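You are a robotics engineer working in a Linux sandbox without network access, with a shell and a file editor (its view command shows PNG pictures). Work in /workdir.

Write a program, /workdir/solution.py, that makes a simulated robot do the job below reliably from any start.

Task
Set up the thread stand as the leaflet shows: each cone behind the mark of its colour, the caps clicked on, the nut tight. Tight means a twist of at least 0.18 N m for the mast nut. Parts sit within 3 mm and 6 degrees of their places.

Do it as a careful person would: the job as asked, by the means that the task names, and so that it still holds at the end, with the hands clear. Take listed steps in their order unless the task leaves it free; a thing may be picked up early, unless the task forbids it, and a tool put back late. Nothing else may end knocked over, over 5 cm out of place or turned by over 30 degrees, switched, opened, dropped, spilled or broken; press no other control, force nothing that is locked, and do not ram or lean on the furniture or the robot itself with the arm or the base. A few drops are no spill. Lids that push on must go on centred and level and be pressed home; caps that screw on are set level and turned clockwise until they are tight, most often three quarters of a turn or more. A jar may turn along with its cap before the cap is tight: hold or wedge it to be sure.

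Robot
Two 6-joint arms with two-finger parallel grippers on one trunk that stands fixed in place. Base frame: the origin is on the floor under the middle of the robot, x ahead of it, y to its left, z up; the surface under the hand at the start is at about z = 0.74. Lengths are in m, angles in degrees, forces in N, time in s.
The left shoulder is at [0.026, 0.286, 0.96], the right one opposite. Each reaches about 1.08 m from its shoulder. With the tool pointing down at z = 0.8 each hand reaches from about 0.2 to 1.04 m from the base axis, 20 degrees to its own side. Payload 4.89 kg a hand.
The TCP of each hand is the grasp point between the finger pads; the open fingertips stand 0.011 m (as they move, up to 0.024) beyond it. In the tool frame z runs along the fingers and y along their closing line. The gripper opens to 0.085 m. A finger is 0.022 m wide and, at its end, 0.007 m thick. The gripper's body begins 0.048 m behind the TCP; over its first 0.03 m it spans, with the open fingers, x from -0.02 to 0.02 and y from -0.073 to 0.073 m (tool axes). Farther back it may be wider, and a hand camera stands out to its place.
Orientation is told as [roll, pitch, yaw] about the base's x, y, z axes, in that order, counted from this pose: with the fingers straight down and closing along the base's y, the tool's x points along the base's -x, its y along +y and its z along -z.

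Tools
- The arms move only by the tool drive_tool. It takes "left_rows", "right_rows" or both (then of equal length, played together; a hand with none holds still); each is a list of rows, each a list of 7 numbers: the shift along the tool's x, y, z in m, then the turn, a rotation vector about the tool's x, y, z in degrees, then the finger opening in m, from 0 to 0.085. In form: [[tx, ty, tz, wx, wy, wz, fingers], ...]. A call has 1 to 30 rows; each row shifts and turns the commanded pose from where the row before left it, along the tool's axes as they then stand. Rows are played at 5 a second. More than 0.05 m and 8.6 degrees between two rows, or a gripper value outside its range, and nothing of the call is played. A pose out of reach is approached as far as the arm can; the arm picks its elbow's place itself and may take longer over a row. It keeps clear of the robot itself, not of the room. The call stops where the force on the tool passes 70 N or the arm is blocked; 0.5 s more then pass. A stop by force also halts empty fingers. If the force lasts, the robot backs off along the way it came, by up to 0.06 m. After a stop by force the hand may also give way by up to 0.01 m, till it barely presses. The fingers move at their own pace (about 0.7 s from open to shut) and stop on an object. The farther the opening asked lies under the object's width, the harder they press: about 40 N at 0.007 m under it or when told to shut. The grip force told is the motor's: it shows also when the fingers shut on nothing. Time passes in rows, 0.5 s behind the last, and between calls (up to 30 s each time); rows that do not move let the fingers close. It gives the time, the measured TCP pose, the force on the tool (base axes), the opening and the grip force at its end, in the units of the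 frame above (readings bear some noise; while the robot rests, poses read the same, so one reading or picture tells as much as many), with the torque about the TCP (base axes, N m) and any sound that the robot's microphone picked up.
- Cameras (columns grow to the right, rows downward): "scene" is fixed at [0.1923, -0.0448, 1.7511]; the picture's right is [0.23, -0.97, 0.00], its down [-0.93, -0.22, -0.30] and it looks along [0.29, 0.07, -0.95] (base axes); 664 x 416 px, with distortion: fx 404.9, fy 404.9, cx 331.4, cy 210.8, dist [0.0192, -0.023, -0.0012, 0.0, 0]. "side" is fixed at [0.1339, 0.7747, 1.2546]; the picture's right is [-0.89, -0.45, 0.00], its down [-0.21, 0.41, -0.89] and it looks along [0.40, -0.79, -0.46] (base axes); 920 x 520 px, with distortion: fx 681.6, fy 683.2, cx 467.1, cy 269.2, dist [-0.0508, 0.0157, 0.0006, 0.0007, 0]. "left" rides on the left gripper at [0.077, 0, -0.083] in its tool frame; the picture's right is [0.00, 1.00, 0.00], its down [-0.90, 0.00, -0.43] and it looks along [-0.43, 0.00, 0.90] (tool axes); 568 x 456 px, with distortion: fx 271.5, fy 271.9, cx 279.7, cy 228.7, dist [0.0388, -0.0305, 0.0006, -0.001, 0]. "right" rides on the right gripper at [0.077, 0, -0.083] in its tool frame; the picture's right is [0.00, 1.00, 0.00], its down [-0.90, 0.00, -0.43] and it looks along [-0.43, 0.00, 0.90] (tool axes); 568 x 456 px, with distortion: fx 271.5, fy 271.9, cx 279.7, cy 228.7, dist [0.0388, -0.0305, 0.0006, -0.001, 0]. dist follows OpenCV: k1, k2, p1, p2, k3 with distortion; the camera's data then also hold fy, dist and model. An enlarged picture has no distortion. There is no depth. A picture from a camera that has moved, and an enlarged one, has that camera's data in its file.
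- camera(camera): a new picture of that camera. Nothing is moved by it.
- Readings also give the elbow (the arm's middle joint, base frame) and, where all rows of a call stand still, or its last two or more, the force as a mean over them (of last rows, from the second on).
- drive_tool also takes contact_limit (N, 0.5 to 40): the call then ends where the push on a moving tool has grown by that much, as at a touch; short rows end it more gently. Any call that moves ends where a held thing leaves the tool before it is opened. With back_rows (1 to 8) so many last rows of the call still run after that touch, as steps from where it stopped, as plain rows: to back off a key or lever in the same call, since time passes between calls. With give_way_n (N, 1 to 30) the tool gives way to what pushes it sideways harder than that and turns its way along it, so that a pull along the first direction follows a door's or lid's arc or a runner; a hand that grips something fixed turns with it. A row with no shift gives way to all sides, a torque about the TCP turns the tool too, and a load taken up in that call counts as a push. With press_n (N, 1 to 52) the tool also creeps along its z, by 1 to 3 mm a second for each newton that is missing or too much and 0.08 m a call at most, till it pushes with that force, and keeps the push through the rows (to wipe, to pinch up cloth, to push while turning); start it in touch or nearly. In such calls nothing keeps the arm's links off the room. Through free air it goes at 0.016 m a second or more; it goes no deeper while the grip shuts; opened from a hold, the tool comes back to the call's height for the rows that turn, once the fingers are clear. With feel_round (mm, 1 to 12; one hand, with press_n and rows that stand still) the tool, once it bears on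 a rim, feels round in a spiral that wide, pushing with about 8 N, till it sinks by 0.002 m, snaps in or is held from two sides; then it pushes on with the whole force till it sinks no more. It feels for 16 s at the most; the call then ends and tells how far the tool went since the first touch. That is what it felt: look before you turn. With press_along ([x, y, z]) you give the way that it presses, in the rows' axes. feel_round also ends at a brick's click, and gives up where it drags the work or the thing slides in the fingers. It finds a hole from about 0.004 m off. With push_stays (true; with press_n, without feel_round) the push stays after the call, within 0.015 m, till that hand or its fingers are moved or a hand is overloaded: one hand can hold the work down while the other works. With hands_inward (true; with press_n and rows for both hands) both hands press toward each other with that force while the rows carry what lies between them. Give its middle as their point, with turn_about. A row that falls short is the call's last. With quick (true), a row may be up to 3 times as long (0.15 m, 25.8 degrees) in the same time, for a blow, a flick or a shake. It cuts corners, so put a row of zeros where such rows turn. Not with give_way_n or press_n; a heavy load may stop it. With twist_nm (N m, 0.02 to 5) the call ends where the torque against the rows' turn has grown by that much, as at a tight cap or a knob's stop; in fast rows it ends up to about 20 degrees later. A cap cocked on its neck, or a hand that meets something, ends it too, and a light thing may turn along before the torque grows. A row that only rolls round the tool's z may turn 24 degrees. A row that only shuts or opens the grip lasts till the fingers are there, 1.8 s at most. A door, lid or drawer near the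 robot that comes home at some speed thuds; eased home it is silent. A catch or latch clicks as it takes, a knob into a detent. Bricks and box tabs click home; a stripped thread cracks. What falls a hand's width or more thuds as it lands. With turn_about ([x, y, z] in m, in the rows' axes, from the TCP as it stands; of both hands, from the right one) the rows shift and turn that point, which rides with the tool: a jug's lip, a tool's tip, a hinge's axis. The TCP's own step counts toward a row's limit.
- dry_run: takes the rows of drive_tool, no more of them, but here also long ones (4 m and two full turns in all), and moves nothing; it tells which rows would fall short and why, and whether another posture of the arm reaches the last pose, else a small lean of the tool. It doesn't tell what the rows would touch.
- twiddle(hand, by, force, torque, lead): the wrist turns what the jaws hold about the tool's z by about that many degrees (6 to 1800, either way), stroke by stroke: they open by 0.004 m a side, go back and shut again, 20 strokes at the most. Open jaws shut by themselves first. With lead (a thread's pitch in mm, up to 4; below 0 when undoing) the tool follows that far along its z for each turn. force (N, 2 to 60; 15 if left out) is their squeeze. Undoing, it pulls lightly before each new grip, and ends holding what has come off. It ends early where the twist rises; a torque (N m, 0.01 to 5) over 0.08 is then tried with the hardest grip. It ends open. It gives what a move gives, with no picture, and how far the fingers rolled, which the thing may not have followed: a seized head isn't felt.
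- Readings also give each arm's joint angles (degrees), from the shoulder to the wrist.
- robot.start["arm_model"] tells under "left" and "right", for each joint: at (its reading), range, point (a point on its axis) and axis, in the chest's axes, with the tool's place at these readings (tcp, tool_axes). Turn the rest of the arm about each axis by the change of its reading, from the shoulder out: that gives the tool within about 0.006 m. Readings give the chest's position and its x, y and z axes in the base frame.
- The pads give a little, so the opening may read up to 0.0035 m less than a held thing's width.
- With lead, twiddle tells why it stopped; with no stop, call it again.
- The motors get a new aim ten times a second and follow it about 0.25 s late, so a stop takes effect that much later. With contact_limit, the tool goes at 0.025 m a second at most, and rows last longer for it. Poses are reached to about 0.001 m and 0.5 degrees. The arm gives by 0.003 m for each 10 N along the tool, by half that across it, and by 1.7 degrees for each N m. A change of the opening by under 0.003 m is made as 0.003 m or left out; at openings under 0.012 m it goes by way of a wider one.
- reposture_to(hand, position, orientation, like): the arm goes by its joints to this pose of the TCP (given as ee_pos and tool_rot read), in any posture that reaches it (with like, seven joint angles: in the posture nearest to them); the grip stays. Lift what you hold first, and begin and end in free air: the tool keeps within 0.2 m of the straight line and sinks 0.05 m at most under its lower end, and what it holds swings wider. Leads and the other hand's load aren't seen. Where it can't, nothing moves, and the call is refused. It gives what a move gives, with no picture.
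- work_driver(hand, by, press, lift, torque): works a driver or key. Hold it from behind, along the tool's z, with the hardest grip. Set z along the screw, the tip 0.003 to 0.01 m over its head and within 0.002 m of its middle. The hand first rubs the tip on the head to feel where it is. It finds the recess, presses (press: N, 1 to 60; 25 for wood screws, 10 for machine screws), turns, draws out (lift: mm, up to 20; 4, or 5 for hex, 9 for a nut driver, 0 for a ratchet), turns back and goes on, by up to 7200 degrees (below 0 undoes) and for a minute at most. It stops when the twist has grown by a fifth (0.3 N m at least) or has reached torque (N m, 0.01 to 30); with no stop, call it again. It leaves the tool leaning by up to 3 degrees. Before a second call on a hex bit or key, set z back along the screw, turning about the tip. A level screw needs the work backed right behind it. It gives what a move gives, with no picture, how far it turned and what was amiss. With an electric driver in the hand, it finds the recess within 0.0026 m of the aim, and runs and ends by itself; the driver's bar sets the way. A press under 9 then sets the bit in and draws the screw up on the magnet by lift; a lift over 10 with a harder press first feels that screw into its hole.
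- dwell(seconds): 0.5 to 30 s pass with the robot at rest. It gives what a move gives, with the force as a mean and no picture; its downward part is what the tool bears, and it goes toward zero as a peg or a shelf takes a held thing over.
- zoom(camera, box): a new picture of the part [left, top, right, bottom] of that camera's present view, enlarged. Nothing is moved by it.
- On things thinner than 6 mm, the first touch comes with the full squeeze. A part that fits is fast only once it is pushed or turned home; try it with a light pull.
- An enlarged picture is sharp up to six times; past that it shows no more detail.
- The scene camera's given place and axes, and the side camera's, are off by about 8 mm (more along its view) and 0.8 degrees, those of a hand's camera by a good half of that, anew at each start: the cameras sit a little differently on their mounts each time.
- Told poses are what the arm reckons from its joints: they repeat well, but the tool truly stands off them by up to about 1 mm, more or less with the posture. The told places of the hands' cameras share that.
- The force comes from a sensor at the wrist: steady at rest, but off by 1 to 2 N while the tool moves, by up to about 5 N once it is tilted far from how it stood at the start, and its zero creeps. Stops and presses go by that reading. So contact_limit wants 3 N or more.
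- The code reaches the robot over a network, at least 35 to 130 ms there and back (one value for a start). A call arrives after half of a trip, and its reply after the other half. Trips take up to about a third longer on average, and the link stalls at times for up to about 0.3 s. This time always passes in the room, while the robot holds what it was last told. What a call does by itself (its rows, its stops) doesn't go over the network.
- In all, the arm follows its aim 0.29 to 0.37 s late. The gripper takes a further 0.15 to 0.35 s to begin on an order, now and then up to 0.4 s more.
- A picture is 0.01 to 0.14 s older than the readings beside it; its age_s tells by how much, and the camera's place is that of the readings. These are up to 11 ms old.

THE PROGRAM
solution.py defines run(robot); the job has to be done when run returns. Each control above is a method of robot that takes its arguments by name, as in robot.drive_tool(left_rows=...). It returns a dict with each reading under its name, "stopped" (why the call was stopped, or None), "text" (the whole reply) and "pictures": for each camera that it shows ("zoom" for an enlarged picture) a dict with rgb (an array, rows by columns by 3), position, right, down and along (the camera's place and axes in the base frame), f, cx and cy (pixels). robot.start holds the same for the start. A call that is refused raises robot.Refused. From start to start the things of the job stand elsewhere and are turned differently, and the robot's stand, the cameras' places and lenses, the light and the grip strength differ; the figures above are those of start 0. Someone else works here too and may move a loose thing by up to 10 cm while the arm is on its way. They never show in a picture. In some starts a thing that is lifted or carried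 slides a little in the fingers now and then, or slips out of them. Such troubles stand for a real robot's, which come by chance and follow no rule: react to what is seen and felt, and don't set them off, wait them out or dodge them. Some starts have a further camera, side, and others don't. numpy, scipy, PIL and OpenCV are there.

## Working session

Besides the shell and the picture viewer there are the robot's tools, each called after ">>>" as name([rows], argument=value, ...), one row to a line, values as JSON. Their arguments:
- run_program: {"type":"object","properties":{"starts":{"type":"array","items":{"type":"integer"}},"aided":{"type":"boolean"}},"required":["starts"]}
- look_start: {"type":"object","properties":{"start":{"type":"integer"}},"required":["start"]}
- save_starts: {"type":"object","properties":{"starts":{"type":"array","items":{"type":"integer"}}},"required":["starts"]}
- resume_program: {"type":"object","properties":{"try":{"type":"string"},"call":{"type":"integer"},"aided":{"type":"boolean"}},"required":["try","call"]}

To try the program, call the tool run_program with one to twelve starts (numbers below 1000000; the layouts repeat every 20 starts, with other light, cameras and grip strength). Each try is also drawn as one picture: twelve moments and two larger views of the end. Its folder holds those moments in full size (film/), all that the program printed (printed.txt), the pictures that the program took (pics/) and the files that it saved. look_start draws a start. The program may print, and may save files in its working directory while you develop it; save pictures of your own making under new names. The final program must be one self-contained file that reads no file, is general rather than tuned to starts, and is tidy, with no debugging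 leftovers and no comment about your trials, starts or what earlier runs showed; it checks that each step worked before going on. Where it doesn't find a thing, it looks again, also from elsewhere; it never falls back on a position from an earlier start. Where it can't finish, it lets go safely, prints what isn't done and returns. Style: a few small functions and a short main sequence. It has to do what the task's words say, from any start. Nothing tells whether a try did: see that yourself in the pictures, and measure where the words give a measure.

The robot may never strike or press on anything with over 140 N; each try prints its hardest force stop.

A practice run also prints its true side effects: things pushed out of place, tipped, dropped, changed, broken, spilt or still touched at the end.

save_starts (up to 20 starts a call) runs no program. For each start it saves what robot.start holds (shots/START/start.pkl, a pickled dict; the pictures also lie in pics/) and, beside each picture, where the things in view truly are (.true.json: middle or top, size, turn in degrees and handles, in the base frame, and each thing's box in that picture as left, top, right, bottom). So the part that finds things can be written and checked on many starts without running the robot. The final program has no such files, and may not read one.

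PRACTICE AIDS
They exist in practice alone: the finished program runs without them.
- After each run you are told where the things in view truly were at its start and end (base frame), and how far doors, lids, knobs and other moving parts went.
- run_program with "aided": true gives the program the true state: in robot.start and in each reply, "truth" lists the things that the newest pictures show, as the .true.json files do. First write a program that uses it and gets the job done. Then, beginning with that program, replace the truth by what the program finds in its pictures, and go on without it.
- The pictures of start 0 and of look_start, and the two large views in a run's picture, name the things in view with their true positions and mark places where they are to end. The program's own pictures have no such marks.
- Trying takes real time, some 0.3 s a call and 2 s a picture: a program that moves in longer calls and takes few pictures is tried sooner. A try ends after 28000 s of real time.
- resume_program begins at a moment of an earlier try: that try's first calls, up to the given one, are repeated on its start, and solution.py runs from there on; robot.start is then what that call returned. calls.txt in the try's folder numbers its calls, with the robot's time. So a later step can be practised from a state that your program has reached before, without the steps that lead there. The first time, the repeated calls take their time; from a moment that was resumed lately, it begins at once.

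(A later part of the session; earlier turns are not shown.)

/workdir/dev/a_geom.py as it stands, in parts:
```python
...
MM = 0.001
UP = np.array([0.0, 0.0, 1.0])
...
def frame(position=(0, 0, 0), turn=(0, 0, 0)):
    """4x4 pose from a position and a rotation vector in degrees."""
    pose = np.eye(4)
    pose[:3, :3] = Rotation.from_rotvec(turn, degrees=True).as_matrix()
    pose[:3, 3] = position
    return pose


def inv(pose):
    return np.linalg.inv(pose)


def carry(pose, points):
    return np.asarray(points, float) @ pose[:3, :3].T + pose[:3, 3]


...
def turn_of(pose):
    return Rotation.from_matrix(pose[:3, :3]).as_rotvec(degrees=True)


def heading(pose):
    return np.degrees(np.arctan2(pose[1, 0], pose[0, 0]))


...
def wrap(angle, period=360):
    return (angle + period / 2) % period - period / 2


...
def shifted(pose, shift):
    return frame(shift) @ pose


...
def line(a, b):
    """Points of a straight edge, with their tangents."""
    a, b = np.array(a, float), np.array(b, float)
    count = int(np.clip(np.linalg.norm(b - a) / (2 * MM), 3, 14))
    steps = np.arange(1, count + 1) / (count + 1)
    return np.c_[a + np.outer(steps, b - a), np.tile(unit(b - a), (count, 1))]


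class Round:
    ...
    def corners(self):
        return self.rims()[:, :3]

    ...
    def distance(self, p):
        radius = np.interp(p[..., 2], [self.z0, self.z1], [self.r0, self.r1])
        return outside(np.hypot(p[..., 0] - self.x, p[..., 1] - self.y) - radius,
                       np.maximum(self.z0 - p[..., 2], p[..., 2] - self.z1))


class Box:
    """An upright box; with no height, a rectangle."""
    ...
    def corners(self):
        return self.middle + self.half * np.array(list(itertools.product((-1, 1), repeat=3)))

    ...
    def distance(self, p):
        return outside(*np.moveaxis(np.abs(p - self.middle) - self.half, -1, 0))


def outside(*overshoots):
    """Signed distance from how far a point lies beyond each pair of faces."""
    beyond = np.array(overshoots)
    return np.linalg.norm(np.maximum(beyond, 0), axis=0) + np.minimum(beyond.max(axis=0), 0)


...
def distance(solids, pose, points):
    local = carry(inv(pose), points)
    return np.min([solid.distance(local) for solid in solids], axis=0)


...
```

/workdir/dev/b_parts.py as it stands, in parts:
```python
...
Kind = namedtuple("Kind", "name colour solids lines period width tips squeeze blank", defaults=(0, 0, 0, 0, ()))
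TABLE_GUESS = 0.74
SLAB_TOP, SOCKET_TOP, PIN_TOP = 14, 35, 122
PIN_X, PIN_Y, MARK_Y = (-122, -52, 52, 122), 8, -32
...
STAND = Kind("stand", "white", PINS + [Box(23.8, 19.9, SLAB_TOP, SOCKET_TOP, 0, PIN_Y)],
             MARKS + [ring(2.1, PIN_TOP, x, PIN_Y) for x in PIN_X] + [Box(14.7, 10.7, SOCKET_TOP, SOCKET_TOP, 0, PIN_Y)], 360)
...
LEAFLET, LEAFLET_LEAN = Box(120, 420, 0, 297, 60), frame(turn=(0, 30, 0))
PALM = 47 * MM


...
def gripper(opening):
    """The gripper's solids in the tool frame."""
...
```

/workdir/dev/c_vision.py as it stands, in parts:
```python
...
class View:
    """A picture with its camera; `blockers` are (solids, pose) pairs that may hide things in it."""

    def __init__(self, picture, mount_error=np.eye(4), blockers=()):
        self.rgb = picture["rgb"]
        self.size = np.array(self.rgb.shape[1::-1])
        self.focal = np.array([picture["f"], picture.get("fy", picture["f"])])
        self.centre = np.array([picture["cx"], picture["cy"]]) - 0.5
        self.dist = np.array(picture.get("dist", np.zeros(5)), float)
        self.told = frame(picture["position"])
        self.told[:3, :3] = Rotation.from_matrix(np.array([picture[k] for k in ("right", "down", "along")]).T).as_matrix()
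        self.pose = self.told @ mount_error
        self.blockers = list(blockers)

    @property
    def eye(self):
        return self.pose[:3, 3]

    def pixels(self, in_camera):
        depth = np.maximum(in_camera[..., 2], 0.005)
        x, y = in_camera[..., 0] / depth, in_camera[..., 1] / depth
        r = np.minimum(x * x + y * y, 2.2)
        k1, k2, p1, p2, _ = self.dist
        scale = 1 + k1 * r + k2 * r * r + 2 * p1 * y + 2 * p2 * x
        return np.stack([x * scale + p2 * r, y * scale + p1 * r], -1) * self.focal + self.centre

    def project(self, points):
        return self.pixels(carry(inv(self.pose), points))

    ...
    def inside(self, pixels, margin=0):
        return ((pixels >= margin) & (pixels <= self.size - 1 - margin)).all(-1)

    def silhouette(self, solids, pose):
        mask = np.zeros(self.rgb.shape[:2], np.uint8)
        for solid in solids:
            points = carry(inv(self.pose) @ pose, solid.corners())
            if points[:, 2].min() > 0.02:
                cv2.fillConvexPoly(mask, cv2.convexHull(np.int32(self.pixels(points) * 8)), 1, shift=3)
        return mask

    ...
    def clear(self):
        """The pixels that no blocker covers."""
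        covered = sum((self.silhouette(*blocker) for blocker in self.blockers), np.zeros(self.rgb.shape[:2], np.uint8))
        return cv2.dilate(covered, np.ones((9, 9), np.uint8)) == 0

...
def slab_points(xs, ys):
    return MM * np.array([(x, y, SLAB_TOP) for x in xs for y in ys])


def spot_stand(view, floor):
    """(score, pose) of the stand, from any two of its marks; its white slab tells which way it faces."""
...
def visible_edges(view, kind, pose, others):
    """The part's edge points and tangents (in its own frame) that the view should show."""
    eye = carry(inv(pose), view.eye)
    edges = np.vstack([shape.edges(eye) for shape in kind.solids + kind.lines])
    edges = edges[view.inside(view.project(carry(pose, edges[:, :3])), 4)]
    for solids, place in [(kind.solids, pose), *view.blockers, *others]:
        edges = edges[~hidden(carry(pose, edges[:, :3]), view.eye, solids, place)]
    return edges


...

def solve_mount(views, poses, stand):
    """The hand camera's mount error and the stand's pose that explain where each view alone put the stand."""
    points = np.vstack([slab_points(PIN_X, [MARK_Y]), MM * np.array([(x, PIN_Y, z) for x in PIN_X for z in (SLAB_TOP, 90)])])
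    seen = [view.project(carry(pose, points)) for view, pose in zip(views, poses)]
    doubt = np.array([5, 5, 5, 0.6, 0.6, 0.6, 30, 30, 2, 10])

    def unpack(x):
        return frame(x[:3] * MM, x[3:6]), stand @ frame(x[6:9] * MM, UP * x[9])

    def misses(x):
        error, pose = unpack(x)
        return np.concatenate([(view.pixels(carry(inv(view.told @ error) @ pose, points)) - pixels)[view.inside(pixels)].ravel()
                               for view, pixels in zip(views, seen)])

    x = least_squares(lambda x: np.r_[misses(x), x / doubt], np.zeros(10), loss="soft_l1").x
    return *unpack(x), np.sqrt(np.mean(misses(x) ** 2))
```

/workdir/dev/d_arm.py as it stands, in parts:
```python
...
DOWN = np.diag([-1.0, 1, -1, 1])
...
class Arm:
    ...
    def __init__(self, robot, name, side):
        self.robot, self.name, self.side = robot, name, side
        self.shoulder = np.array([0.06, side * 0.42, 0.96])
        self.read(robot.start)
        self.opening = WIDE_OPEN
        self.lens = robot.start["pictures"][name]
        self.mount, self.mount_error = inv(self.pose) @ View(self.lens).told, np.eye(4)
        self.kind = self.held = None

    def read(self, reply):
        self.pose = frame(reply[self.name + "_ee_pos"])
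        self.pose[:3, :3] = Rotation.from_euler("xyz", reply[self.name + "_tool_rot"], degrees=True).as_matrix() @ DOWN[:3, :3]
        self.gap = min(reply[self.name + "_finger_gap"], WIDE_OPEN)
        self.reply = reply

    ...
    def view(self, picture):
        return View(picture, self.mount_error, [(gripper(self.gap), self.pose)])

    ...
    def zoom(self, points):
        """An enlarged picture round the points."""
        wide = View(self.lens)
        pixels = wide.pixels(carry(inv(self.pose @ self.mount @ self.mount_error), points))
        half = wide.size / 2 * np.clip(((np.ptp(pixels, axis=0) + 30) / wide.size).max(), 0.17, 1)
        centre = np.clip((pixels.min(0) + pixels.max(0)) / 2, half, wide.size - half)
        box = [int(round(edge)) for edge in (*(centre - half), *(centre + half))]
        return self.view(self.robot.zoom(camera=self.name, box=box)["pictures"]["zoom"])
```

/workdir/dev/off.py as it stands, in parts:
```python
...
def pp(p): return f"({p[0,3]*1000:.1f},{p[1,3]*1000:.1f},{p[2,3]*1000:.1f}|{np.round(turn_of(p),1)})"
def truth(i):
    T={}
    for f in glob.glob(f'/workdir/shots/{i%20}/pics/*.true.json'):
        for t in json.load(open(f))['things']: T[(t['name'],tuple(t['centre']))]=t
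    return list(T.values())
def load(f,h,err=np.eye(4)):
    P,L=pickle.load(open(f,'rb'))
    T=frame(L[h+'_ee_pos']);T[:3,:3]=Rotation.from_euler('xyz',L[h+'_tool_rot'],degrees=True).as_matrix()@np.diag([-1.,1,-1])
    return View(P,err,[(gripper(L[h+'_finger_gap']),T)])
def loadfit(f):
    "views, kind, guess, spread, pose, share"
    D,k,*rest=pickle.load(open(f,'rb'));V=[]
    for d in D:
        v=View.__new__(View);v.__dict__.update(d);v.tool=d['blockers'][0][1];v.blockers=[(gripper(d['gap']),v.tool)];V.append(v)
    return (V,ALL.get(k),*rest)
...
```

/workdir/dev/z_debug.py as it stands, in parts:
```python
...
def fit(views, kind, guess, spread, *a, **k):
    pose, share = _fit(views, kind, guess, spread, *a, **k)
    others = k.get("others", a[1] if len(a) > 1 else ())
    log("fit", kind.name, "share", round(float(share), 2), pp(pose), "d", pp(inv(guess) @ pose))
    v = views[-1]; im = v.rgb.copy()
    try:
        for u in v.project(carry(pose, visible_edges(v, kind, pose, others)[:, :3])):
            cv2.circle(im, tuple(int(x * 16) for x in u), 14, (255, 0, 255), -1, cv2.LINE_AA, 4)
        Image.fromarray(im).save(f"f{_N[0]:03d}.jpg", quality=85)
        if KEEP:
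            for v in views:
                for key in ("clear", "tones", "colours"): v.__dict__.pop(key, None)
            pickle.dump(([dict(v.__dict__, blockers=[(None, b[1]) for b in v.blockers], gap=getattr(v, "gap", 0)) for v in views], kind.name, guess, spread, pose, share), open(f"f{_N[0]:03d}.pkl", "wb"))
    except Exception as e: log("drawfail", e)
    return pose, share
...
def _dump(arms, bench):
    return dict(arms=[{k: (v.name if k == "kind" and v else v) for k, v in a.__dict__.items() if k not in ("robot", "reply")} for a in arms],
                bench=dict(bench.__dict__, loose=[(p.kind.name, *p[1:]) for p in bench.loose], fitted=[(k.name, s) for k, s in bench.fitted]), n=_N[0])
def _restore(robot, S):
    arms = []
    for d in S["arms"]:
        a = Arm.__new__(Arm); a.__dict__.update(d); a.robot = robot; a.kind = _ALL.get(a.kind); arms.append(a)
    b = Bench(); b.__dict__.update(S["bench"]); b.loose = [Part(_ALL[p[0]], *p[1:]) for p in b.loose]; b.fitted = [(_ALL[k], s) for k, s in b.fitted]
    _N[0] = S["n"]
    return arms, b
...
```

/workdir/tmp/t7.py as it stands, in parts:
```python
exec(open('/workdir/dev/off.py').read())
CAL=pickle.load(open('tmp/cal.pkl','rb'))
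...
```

```bash
cd /workdir && python3 - <<'EOF'
p='/workdir/dev/a_geom.py'; s=open(p).read()
s=s.replace('''def outside(*overshoots):''','''class Stroke:
    """A single straight edge."""

    def __init__(self, start, end):
        self.points = line(MM * np.array(start), MM * np.array(end))

    def edges(self, eye):
        return self.points


def outside(*overshoots):''')
s=s.replace("    return np.min([solid.distance(local) for solid in solids], axis=0)","    return np.min([solid.distance(local) for solid in solids] + [np.ones(local.shape[:-1])], axis=0)")
open(p,'w').write(s)
p='/workdir/dev/b_parts.py'; s=open(p).read()
s=s.replace('''PALM = 47 * MM
''','''OPEN_PADS = Kind("pads", "dark", [], [Stroke((x0, side * y0, z0), (x1, side * y1, z1)) for side in (-1, 1) for x0, y0, z0, x1, y1, z1 in (
    (-11, 42.7, -22, -11, 42.7, 4), (-8, 43.15, 11, 8, 43.15, 11), (11, 44, 6.8, 11, 48.5, 6.8), (11, 44.5, -27.1, 11, 49, -27.1),
    (11, 44.05, -23, 11, 44.05, 5), (11, 50.3, -23, 11, 50.3, 3))])
PALM = 47 * MM
''')
open(p,'w').write(s)
p='/workdir/dev/c_vision.py'; s=open(p).read()
a=s.index("def solve_mount")
s=s[:a]+'''def solve_mount(views, stands, pads):
    """The hand camera's mount error and the stand's pose that explain where each view alone put the stand and the pads."""
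    on_stand = np.vstack([slab_points(PIN_X, [MARK_Y]), MM * np.array([(x, PIN_Y, z) for x in PIN_X for z in (SLAB_TOP, 90)])])
    on_pads = corners([Box(22, 90, -20, 5)])
    seen = [view.project(np.vstack([carry(stand, on_stand), carry(pad, on_pads)])) for view, stand, pad in zip(views, stands, pads)]
    start = frame([*stands[0][:2, 3], TABLE_GUESS], UP * heading(stands[0]))
    doubt = np.array([5, 5, 5, 0.6, 0.6, 0.6, 30, 30, 2, 10])

    def unpack(x):
        return frame(x[:3] * MM, x[3:6]), start @ frame(x[6:9] * MM, UP * x[9])

    def misses(x):
        error, stand = unpack(x)
        points = [carry(inv(view.told @ error), np.vstack([carry(stand, on_stand), carry(view.tool, on_pads)])) for view in views]
        return np.concatenate([(view.pixels(here) - pixels)[view.inside(pixels)].ravel() for view, here, pixels in zip(views, points, seen)])

    x = least_squares(lambda x: np.r_[misses(x), x / doubt], np.zeros(10), loss="soft_l1", f_scale=0.5).x
    return *unpack(x), np.sqrt(np.mean(misses(x) ** 2))


def calibration(views, stands):
    """Mount error, stand and miss in pixels, from views of the stand with the fingers wide open."""
    stands = [fit([view], STAND, stand, (4, 4, 6, 0.8, 0.8, 1.5), (5, 4, 3, 2, 1.2, 0.7, 0.5))[0] for view, stand in zip(views, stands)]
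    pads = None
    for _ in range(3):
        error, stand, miss = solve_mount(views, stands, pads)
        for view in views:
            view.pose = view.told @ error
        stands = [fit([view], STAND, stand, (2, 2, 2, 0.4, 0.4, 0.5), (2.5, 1.5, 1, 0.7, 0.5))[0] for view in views]
        pads = [fit([view], OPEN_PADS, view.tool, (1, 1, 1, 0.2, 0.2, 0.2), (2.5, 1.5, 1, 0.7))[0] for view in views]
    return solve_mount(views, stands, pads)
'''
s=s.replace('''    on_pads = corners([Box(22, 90, -20, 5)])
    seen = [view.project(np.vstack([carry(stand, on_stand), carry(pad, on_pads)])) for view, stand, pad in zip(views, stands, pads)]
''','''    on_pads = corners([Box(22, 90, -20, 5)])[:8 if pads else 0]
    seen = [view.project(np.vstack([carry(stand, on_stand), carry(pad, on_pads)]))
            for view, stand, pad in zip(views, stands, pads or stands)]
''')
s=s.replace('''    """A picture with its camera; `blockers` are (solids, pose) pairs that may hide things in it."""

    def __init__(self, picture, mount_error=np.eye(4), blockers=()):''','''    """A picture of a hand's camera, with the tool's pose and the finger gap at that time."""

    def __init__(self, picture, tool, gap, mount_error=np.eye(4)):''')
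s=s.replace("        self.blockers = list(blockers)\n","        self.tool, self.gripper = tool, gripper(gap)\n")
s=s.replace('''        """The pixels that no blocker covers."""
        covered = sum((self.silhouette(*blocker) for blocker in self.blockers), np.zeros(self.rgb.shape[:2], np.uint8))
        return cv2.dilate(covered, np.ones((9, 9), np.uint8)) == 0''','''        """The pixels that the gripper leaves free."""
        return cv2.dilate(self.silhouette(self.gripper, self.tool), np.ones((9, 9), np.uint8)) == 0''')
s=s.replace('''    for solids, place in [(kind.solids, pose), *view.blockers, *others]:''','''    for solids, place in [(kind.solids, pose), (view.gripper, view.tool), *others] if kind.solids else []:''')
open(p,'w').write(s)
p='/workdir/dev/d_arm.py'; s=open(p).read()
s=s.replace('''        self.lens = robot.start["pictures"][name]
        self.mount, self.mount_error = inv(self.pose) @ View(self.lens).told, np.eye(4)''','''        self.lens = View(robot.start["pictures"][name], self.pose, self.gap)
        self.mount, self.mount_error = inv(self.pose) @ self.lens.told, np.eye(4)''')
s=s.replace("View(picture, self.mount_error, [(gripper(self.gap), self.pose)])","View(picture, self.pose, self.gap, self.mount_error)")
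s=s.replace("        wide = View(self.lens)\n","        wide = self.lens\n")
open(p,'w').write(s)
p='/workdir/dev/off.py'; s=open(p).read()
s=s.replace("View(P,err,[(gripper(L[h+'_finger_gap']),T)])","View(P,T,L[h+'_finger_gap'],err)")
s=s.replace("v.tool=d['blockers'][0][1];v.blockers=[(gripper(d['gap']),v.tool)];","v.tool=d['blockers'][0][1] if 'blockers' in d else v.tool;v.gripper=gripper(d['gap']);")
open(p,'w').write(s)
p='/workdir/dev/z_debug.py'; s=open(p).read()
s=s.replace('blockers=[(None, b[1]) for b in v.blockers]','gripper=None')
s=s.replace('''if k not in ("robot", "reply")}''','''if k not in ("robot", "reply", "lens")} | dict(lens=dict(a.lens.__dict__, gripper=None))''')
s=s.replace("a.robot = robot; ","a.robot = robot; a.lens = View.__new__(View); a.lens.__dict__.update(d['lens']); ")
open(p,'w').write(s)
EOF
cat > tmp/t1.py <<'EOF'
exec(open('/workdir/dev/off.py').read())
CAL={};OLD=pickle.load(open('tmp/cal.pkl','rb'))
for d in sorted(glob.glob('runs/006_start*')):
    i=int(d.split('start')[1]);B=[t for t in truth(i) if 'base' in t['name']][0]
    for h in('left','right'):
        t0=time.time()
        V=[load(f'{d}/cal_{h}{k}.pkl',h) for k in range(5)]
        err,st,rms=calibration(V,[spot_stand(v,.74)[1] for v in V])
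        CAL[i,h]=err,st
        for v in V:v.pose=v.told@err
        F=[fit([v],OPEN_PADS,v.tool,(1,1,1,.2,.2,.2),(1.5,1,.7)) for v in V]
        D=np.array([(inv(v.tool)@f[0])[:3,3]*1000 for v,f in zip(V,F)])
        print(i,h[0],'err',(err[:3,3]*1000).round(1),turn_of(err),'d',((st[:3,3]-[*B['centre'][:2],.74])*1000).round(1),round(wrap(heading(st)-B['yaw']),1),'oldz',round(OLD[i,h][1][2,3]*1000-740,1),'rms',rms.round(2),'pads',D.mean(0),D.std(0),round(np.mean([f[1] for f in F]),2),round(time.time()-t0,1))
pickle.dump(CAL,open('tmp/cal2.pkl','wb'))
EOF
python3 tmp/t1.py
```

```text
20 l err [ 3.8  6.6 -8.5] [0.52 0.07 0.3 ] d [ 0.2 -0.5  0.6] -0.5 oldz 2.1 rms 0.95 pads [-0.14  0.07  0.03] [0.47 0.67 0.21] 0.75 1.4
20 r err [-0.4  1.2 -0.7] [-0.13 -0.01  0.33] d [ 0.2 -0.5  0.5] -0.5 oldz 0.2 rms 0.93 pads [ 0.09 -0.02 -0.19] [0.41 0.29 0.28] 0.75 1.4
21 l err [ 5.2  0.1 -1.6] [-0.04  0.23  0.32] d [ 0.5 -1.6  0.5] -0.2 oldz 0.3 rms 1.05 pads [ 0.05 -0.13  0.08] [0.65 0.3  0.35] 0.79 1.4
21 r err [-2.3 -0.8  7. ] [-0.09  0.05 -0.16] d [1.3 0.2 1.2] -0.1 oldz 0.6 rms 0.94 pads [-0.02  0.12  0.02] [0.42 0.49 0.2 ] 0.75 1.4
23 l err [1.5 2.3 4.6] [-0.1  -0.15 -0.55] d [-1.8 -0.6 -0. ] 0.2 oldz 0.4 rms 1.87 pads [ 0.35 -0.   -0.28] [0.51 0.56 0.58] 0.6 1.4
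23 r err [-4.6  5.1  0.4] [-0.64 -0.64 -0.21] d [-1.1 -1.1  0.7] 0.3 oldz 0.7 rms 1.1 pads [-0.02  0.13 -0.1 ] [0.7  0.45 0.39] 0.76 1.4
26 l err [  0.2   2.8 -10.7] [-0.15 -0.18 -0.55] d [ 1.1 -0.4  0.7] 0.4 oldz -0.2 rms 1.23 pads [-0.01 -0.15  0.11] [0.37 0.43 0.46] 0.69 1.4
26 r err [ 4.2  4.2 -3.1] [-0.23 -0.02  0.22] d [0.4 0.4 0.5] 0.4 oldz 0.5 rms 1.11 pads [-0.16 -0.21  0.09] [0.26 0.73 0.24] 0.74 1.4
28 l err [-2.9 -2.6 -3.5] [0.76 0.11 0.16] d [-0.6  1.4 -0.1] 0.0 oldz -0.4 rms 1.29 pads [-0.36 -0.02  0.03] [0.75 0.45 0.3 ] 0.72 1.4
28 r err [-1.2 -3.5 -0.6] [ 0.18  0.21 -0.64] d [-1.3  0.7  0.3] -0.1 oldz 0.4 rms 1.26 pads [ 0.06  0.1  -0.25] [0.74 0.39 0.22] 0.71 1.4
30 l err [-4.8 -0.5 -1.1] [-0.53  0.27  0.22] d [ 0.5  0.6 -0.5] -0.2 oldz 0.1 rms 1.5 pads [-0.09  0.09  0.07] [0.68 0.57 0.52] 0.64 1.4
30 r err [-0.4  4.2  6. ] [ 0.17  0.17 -0.33] d [-1.3  1.   0.3] -0.2 oldz 1.1 rms 1.42 pads [-0.14 -0.02 -0.03] [0.94 0.41 0.07] 0.74 1.4
32 l err [ 0.9  0.9 -0.6] [-0.41  0.25 -0.14] d [1.4 0.2 1.1] -0.4 oldz 0.3 rms 1.23 pads [-0.26  0.08  0.26] [0.32 0.66 0.35] 0.7 1.3
32 r err [-1.9 -2.6  9. ] [-0.14  0.76 -0.8 ] d [0.9 1.4 1.7] -0.2 oldz -1.7 rms 1.8 pads [ 0.18 -0.09 -0.76] [0.29 0.47 0.5 ] 0.66 1.4
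33 l err [-4.4  3.8  8.8] [0.29 0.54 0.87] d [0.9 1.2 0.5] -0.1 oldz 0.9 rms 1.25 pads [-0.19  0.05  0.21] [0.79 0.37 0.29] 0.8 1.4
33 r err [-6.3  0.8  3.2] [ 0.17 -0.01  0.08] d [-0.1  1.1  0.2] -0.0 oldz 0.5 rms 1.07 pads [-0.31 -0.11 -0.01] [0.64 0.38 0.41] 0.74 1.4
35 l err [4.  0.7 4.1] [-0.14  0.46 -0.31] d [-0.2  2.  -0.1] -0.1 oldz -0.6 rms 1.2 pads [-0.28 -0.1   0.06] [0.76 0.39 0.41] 0.8 1.4
35 r err [1.7 5.  7.6] [-0.42  0.01 -0.49] d [-0.9  0.9  0.3] -0.3 oldz -0.3 rms 0.97 pads [-0.06 -0.1   0.02] [0.44 0.47 0.25] 0.78 1.4
36 l err [1.2 4.1 8.9] [ 0.45  0.35 -0.08] d [-1.9 -0.4 -0.3] 0.4 oldz -0.2 rms 1.34 pads [ 0.21 -0.12 -0.36] [0.25 0.47 0.62] 0.67 1.4
36 r err [-2.8  1.6 -5.6] [-0.08 -0.42  0.05] d [-1.  -1.1  0.1] 0.3 oldz -0.9 rms 0.76 pads [-0.02  0.15 -0.03] [0.53 0.46 0.15] 0.81 1.5
37 l err [ 5.3 -1.3 -5.9] [ 0.5  -0.3  -0.56] d [-0.1 -0.9 -0.2] -0.3 oldz -0.4 rms 1.12 pads [-0.18  0.17 -0.11] [0.68 0.35 0.22] 0.69 1.5
37 r err [ 2.2 -2.1  1.7] [ 0.04 -0.16  0.23] d [ 2.  -0.2 -0. ] -0.0 oldz -1.0 rms 1.39 pads [ 0.09 -0.09 -0.25] [0.45 0.53 0.38] 0.66 1.4
39 l err [-0.3 -4.  -5.6] [0.36 0.38 0.02] d [-1.2  0.1 -0.4] 0.1 oldz -0.6 rms 1.07 pads [-0.32  0.03  0.21] [0.51 0.63 0.22] 0.72 1.5
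39 r err [-2.6 -0.3  7.5] [-0.03  0.42 -0.44] d [-0.8 -0.3  0.1] 0.0 oldz 0.1 rms 0.88 pads [-0.   -0.04 -0.01] [0.24 0.58 0.22] 0.79 1.5
```

```bash
cd /workdir && cat > tmp/t8.py <<'EOF'
exec(open('/workdir/dev/off.py').read())
np.set_printoptions(precision=5)
for i,h in[(20,'left'),(30,'right')]:
  for k in range(5):
    P,L=pickle.load(open(f'runs/006_start{i}/cal_{h}{k}.pkl','rb'))
    v=load(f'runs/006_start{i}/cal_{h}{k}.pkl',h)
    F=fit([v],OPEN_PADS,v.tool@frame(),(6,6,6,.2,.2,.2),(8,6,4,2.5,1.5,1,.7))
    print(P['position'],L[h+'_ee_pos'],L[h+'_tool_rot'],pp(inv(v.tool)@v.told),L[h+'_finger_gap'],pp(inv(v.told)@F[0]))
EOF
python3 tmp/t8.py
```

```text
[ 0.5159 -0.0435  1.0434] [0.5936, -0.0432, 0.9605] [0.0, 0.0, -0.1] (77.7,-0.4,-82.9|[-20.  -20.   88.3]) 0.0852 (-2.1,30.0,109.3|[ 20.1  19.9 -88.3])
[0.5912 0.0465 1.0445] [0.6056, -0.0286, 0.9619] [0.0, 0.0, -80.0] (76.5,-1.1,-82.6|[-20.1 -20.   88.3]) 0.0852 (-0.4,32.3,110.0|[ 20.1  19.9 -88.3])
[0.4236 0.11   1.0439] [0.5029, 0.0448, 0.9959] [0.0, -22.1, -39.9] (77.1,-0.8,-83.1|[-20.  -20.   88.3]) 0.0852 (-2.2,30.4,108.6|[ 20.   19.9 -88.3])
[ 0.4397 -0.0315  1.0432] [0.5222, -0.0004, 0.9714] [-21.5, -3.7, 40.8] (78.0,0.0,-82.8|[-20.  -20.   88.3]) 0.0852 (-3.4,31.3,110.8|[ 20.   20.  -88.3])
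[ 0.5905 -0.1339  1.0446] [0.6052, -0.0583, 0.9613] [0.0, 0.3, 79.7] (77.4,0.9,-82.9|[-19.9 -20.   88.3]) 0.0852 (-3.3,31.4,110.3|[ 20.   19.9 -88.3])
[0.3855 0.0105 1.0443] [0.4632, 0.0093, 0.961] [0.0, -0.4, 0.0] (77.1,1.2,-83.8|[-20.  -19.9  88.3]) 0.0853 (-1.1,29.8,102.4|[ 19.9  20.  -88.2])
[0.4623 0.1021 1.0446] [0.4753, 0.0249, 0.9608] [-0.4, 0.1, -80.1] (78.4,-0.1,-83.7|[-20.  -20.   88.3]) 0.0853 (1.4,33.9,104.7|[ 19.9  20.1 -88.2])
[ 0.3197 -0.0087  1.0442] [0.4005, -0.0376, 0.9687] [22.0, -1.7, -40.3] (78.0,1.1,-83.5|[-19.8 -19.9  88.3]) 0.0853 (-1.3,37.3,106.2|[ 19.7  20.  -88.1])
[ 0.3026 -0.151   1.0445] [0.3797, -0.0847, 0.9955] [2.2, -22.0, 39.5] (75.9,1.1,-83.5|[-20.  -19.9  88.3]) 0.0853 (-1.1,29.8,102.2|[ 20.   20.  -88.2])
[ 0.4619 -0.0793  1.0446] [0.4754, -0.0048, 0.9611] [0.2, -0.1, 79.9] (75.6,0.5,-83.6|[-20.  -19.9  88.3]) 0.0853 (-1.1,29.8,102.3|[ 19.9  20.  -88.2])
```

```bash
cd /workdir && cat > tmp/t8.py <<'EOF'
exec(open('/workdir/dev/off.py').read())
for i,h in[(20,'left'),(30,'right'),(32,'right'),(33,'left')]:
  O=[]
  for n in [f'sur_{h}{k}' for k in range(4)]+[f'cal_{h}{k}' for k in range(5)]:
    v=load(f'runs/006_start{i}/{n}.pkl',h)
    O.append((v.told[:3,3]-carry(v.tool,[.077,0,-.083]))*1000)
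  print(i,h);print(np.array(O).T.round(1))
P,L=pickle.load(open('runs/005_start0/cap1.pkl','rb'));print({k:v for k,v in P.items() if k!='rgb'},L['right_tool_rot'])
for i in range(6):
  S=pickle.load(open(f'shots/{i}/start.pkl','rb'))
  for h in('left','right'):
    T=frame(S[h+'_ee_pos']);T[:3,:3]=Rotation.from_euler('xyz',S[h+'_tool_rot'],degrees=True).as_matrix()@DOWN[:3,:3]
    print(((S['pictures'][h]['position']-carry(T,[.077,0,-.083]))*1000).round(1),end=' ')
  print()
EOF
python3 tmp/t8.py
```

```text
20 left
[[-0.9 -0.9 -0.7 -0.6 -0.7 -1.  -0.6 -0.7 -1. ]
 [-0.6 -0.5 -0.8 -0.6 -0.4 -0.7 -0.6 -0.7 -0.3]
 [-0.1 -0.2 -0.   0.1 -0.1 -0.4  0.1 -0.3 -0.1]]
30 right
[[-0.1 -0.1 -0.4  0.  -0.1 -0.4 -0.2 -0.1 -0.3]
 [ 1.   1.2  1.2  1.5  1.2  1.4  1.4  1.3  1.5]
 [ 0.6  0.8  0.7  0.7  0.8  0.7  0.9  0.9  0.6]]
32 right
[[ 0.9  0.8  1.   0.9  1.   1.   0.9  0.8  0.9]
 [ 0.1  0.2  0.5 -0.   0.1  0.1  0.3  0.2  0.4]
 [ 0.4  0.5  0.3  0.5  0.5  0.3  0.5  0.4  0.6]]
33 left
[[-0.3  0.1 -0.2 -0.1  0.3 -0.5 -0.1 -0.2 -0.3]
 [ 1.1  1.3  1.3  1.5  1.3  1.2  0.9  1.4  1.1]
 [-0.2 -0.3 -0.3  0.2 -0.2  0.2 -0.1 -0.2 -0.2]]
{'position': array([ 0.42, -0.04,  0.94]), 'right': array([0.86, 0.51, 0.  ]), 'down': array([ 0.32, -0.55,  0.77]), 'along': array([ 0.39, -0.66, -0.64]), 'f': 1624.9, 'cx': 287.8, 'cy': 373.8, 'age_s': 0.091} [0.1, -24.9, -59.7]
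[-0.8  0.5 -0.4] [-0.7 -0.5  0.6] 
[-1.4  0.  -0.1] [-0.7 -0.7  0.4] 
[ 1.4  0.8 -0.1] [0.3 1.2 0.6] 
[ 2.1 -1.3 -2.4] [ 1.1 -0.2  0.8] 
[ 0.8 -1.   0. ] [ 0.9 -0.5  0.7] 
[ 1.6  0.4 -0.2] [0.7 0.9 0.4] 
```

```bash
cd /workdir && python3 - <<'EOF'
p='/workdir/dev/off.py'; s=open(p).read()
s=s.replace("    return View(P,T,L[h+'_finger_gap'],err)","    b=P['position']-carry(T,[.077,0,-.083]);v=View(P,shifted(T,b),L[h+'_finger_gap'],err);v.bias=b;return v")
open(p,'w').write(s)
EOF
cat >> tmp/t1.py <<'EOF'
A=[]
for (i,h),(e,st) in CAL.items():
    B=[t for t in truth(i) if 'base' in t['name']][0]
    A.append([*(st[:3,3]-[*B['centre'][:2],.74]),*load(f'runs/006_start{i}/cal_{h}0.pkl',h).bias])
A=np.array(A)*1000;print('cam frame sd',A[:,:3].std(0),A[:,:3].mean(0),'ee frame sd',(A[:,:3]-A[:,3:]).std(0))
EOF
python3 tmp/t1.py | cut -c1-5,45-200
```

```text
20 l  [ 0.2 -0.6  0.5] -0.4 oldz 2.1 rms 0.14 pads [ 0.  0. -0.] [0.07 0.07 0.07] 0.76 1.4
20 r ] d [ 0.2 -0.5  0.8] -0.4 oldz 0.2 rms 0.18 pads [0.02 0.   0.  ] [0.05 0.06 0.04] 0.81 1.3
21 l  [ 0.6 -1.7  0.2] -0.1 oldz 0.3 rms 0.21 pads [ 0.02 -0.    0.01] [0.05 0.06 0.15] 0.84 1.3
21 r ] d [1.3 0.2 1.3] 0.0 oldz 0.6 rms 0.17 pads [ 0.03  0.   -0.  ] [0.02 0.08 0.05] 0.78 1.4
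23 l  [-1.8 -0.6  0.1] 0.2 oldz 0.4 rms 0.16 pads [ 0.02 -0.   -0.01] [0.05 0.07 0.05] 0.81 1.3
23 r ] d [-1.1 -1.1  1.2] 0.5 oldz 0.7 rms 0.19 pads [0.01 0.01 0.  ] [0.06 0.06 0.07] 0.8 1.4
26 l .56] d [ 1.2 -0.4  0.4] 0.5 oldz -0.2 rms 0.25 pads [0.01 0.02 0.01] [0.02 0.17 0.09] 0.79 1.4
26 r ] d [0.4 0.4 0.6] 0.4 oldz 0.5 rms 0.22 pads [ 0.01 -0.01  0.  ] [0.05 0.15 0.04] 0.79 1.3
28 l ] d [-0.7  1.4 -0.1] -0.2 oldz -0.4 rms 0.19 pads [ 0.03 -0.01 -0.  ] [0.08 0.07 0.04] 0.81 1.3
28 r ] d [-1.3  0.7  0.8] -0.2 oldz 0.4 rms 0.22 pads [ 0.03 -0.   -0.01] [0.04 0.09 0.09] 0.79 1.4
30 l ] d [ 0.5  0.7 -0.5] -0.4 oldz 0.1 rms 0.22 pads [ 0.04  0.   -0.02] [0.04 0.06 0.08] 0.77 1.4
30 r  [-1.3  1.1  0.6] -0.4 oldz 1.1 rms 0.34 pads [ 0.05 -0.01 -0.03] [0.07 0.12 0.18] 0.82 1.4
32 l ] d [1.4 0.1 0.5] -0.3 oldz 0.3 rms 0.22 pads [0.   0.   0.01] [0.11 0.08 0.06] 0.77 1.4
32 r ] d [1.  1.3 0.8] -0.3 oldz -1.7 rms 0.39 pads [ 0.09 -0.01 -0.08] [0.09 0.11 0.14] 0.79 1.5
33 l  [0.8 1.2 0.7] -0.3 oldz 0.9 rms 0.33 pads [ 0.04 -0.    0.01] [0.14 0.15 0.08] 0.84 1.5
33 r ] d [-0.2  1.1  0.5] -0.2 oldz 0.5 rms 0.32 pads [ 0.02 -0.04  0.  ] [0.14 0.16 0.07] 0.78 1.5
35 l  [-0.2  2.   0.1] -0.3 oldz -0.6 rms 0.14 pads [ 0.02  0.   -0.01] [0.02 0.08 0.04] 0.83 1.5
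35 r  [-0.9  0.9  0.7] -0.4 oldz -0.3 rms 0.17 pads [ 0.01  0.02 -0.02] [0.02 0.09 0.03] 0.82 1.5
36 l  [-1.9 -0.3 -0.2] 0.4 oldz -0.2 rms 0.29 pads [ 0.02 -0.   -0.01] [0.07 0.16 0.05] 0.79 1.5
36 r ] d [-1.  -1.1  0.6] 0.4 oldz -0.9 rms 0.26 pads [-0.01 -0.    0.02] [0.06 0.14 0.05] 0.81 1.4
37 l ] d [-0.1 -0.9 -0.5] -0.1 oldz -0.4 rms 0.24 pads [ 0.02  0.01 -0.  ] [0.11 0.1  0.05] 0.78 1.4
37 r  [ 2.  -0.2  0.2] 0.1 oldz -1.0 rms 0.29 pads [-0.   -0.01  0.02] [0.08 0.09 0.08] 0.77 1.4
39 l  [-1.2  0.1 -0.3] -0.0 oldz -0.6 rms 0.26 pads [ 0.02 -0.    0.  ] [0.08 0.05 0.14] 0.8 1.4
39 r ] d [-0.9 -0.3  0.6] -0.0 oldz 0.1 rms 0.31 pads [-0.01 -0.    0.  ] [0.11 0.07 0.15] 0.81 1.5
cam f0.4 ] ee frame sd [0.52 0.56 0.38]
```

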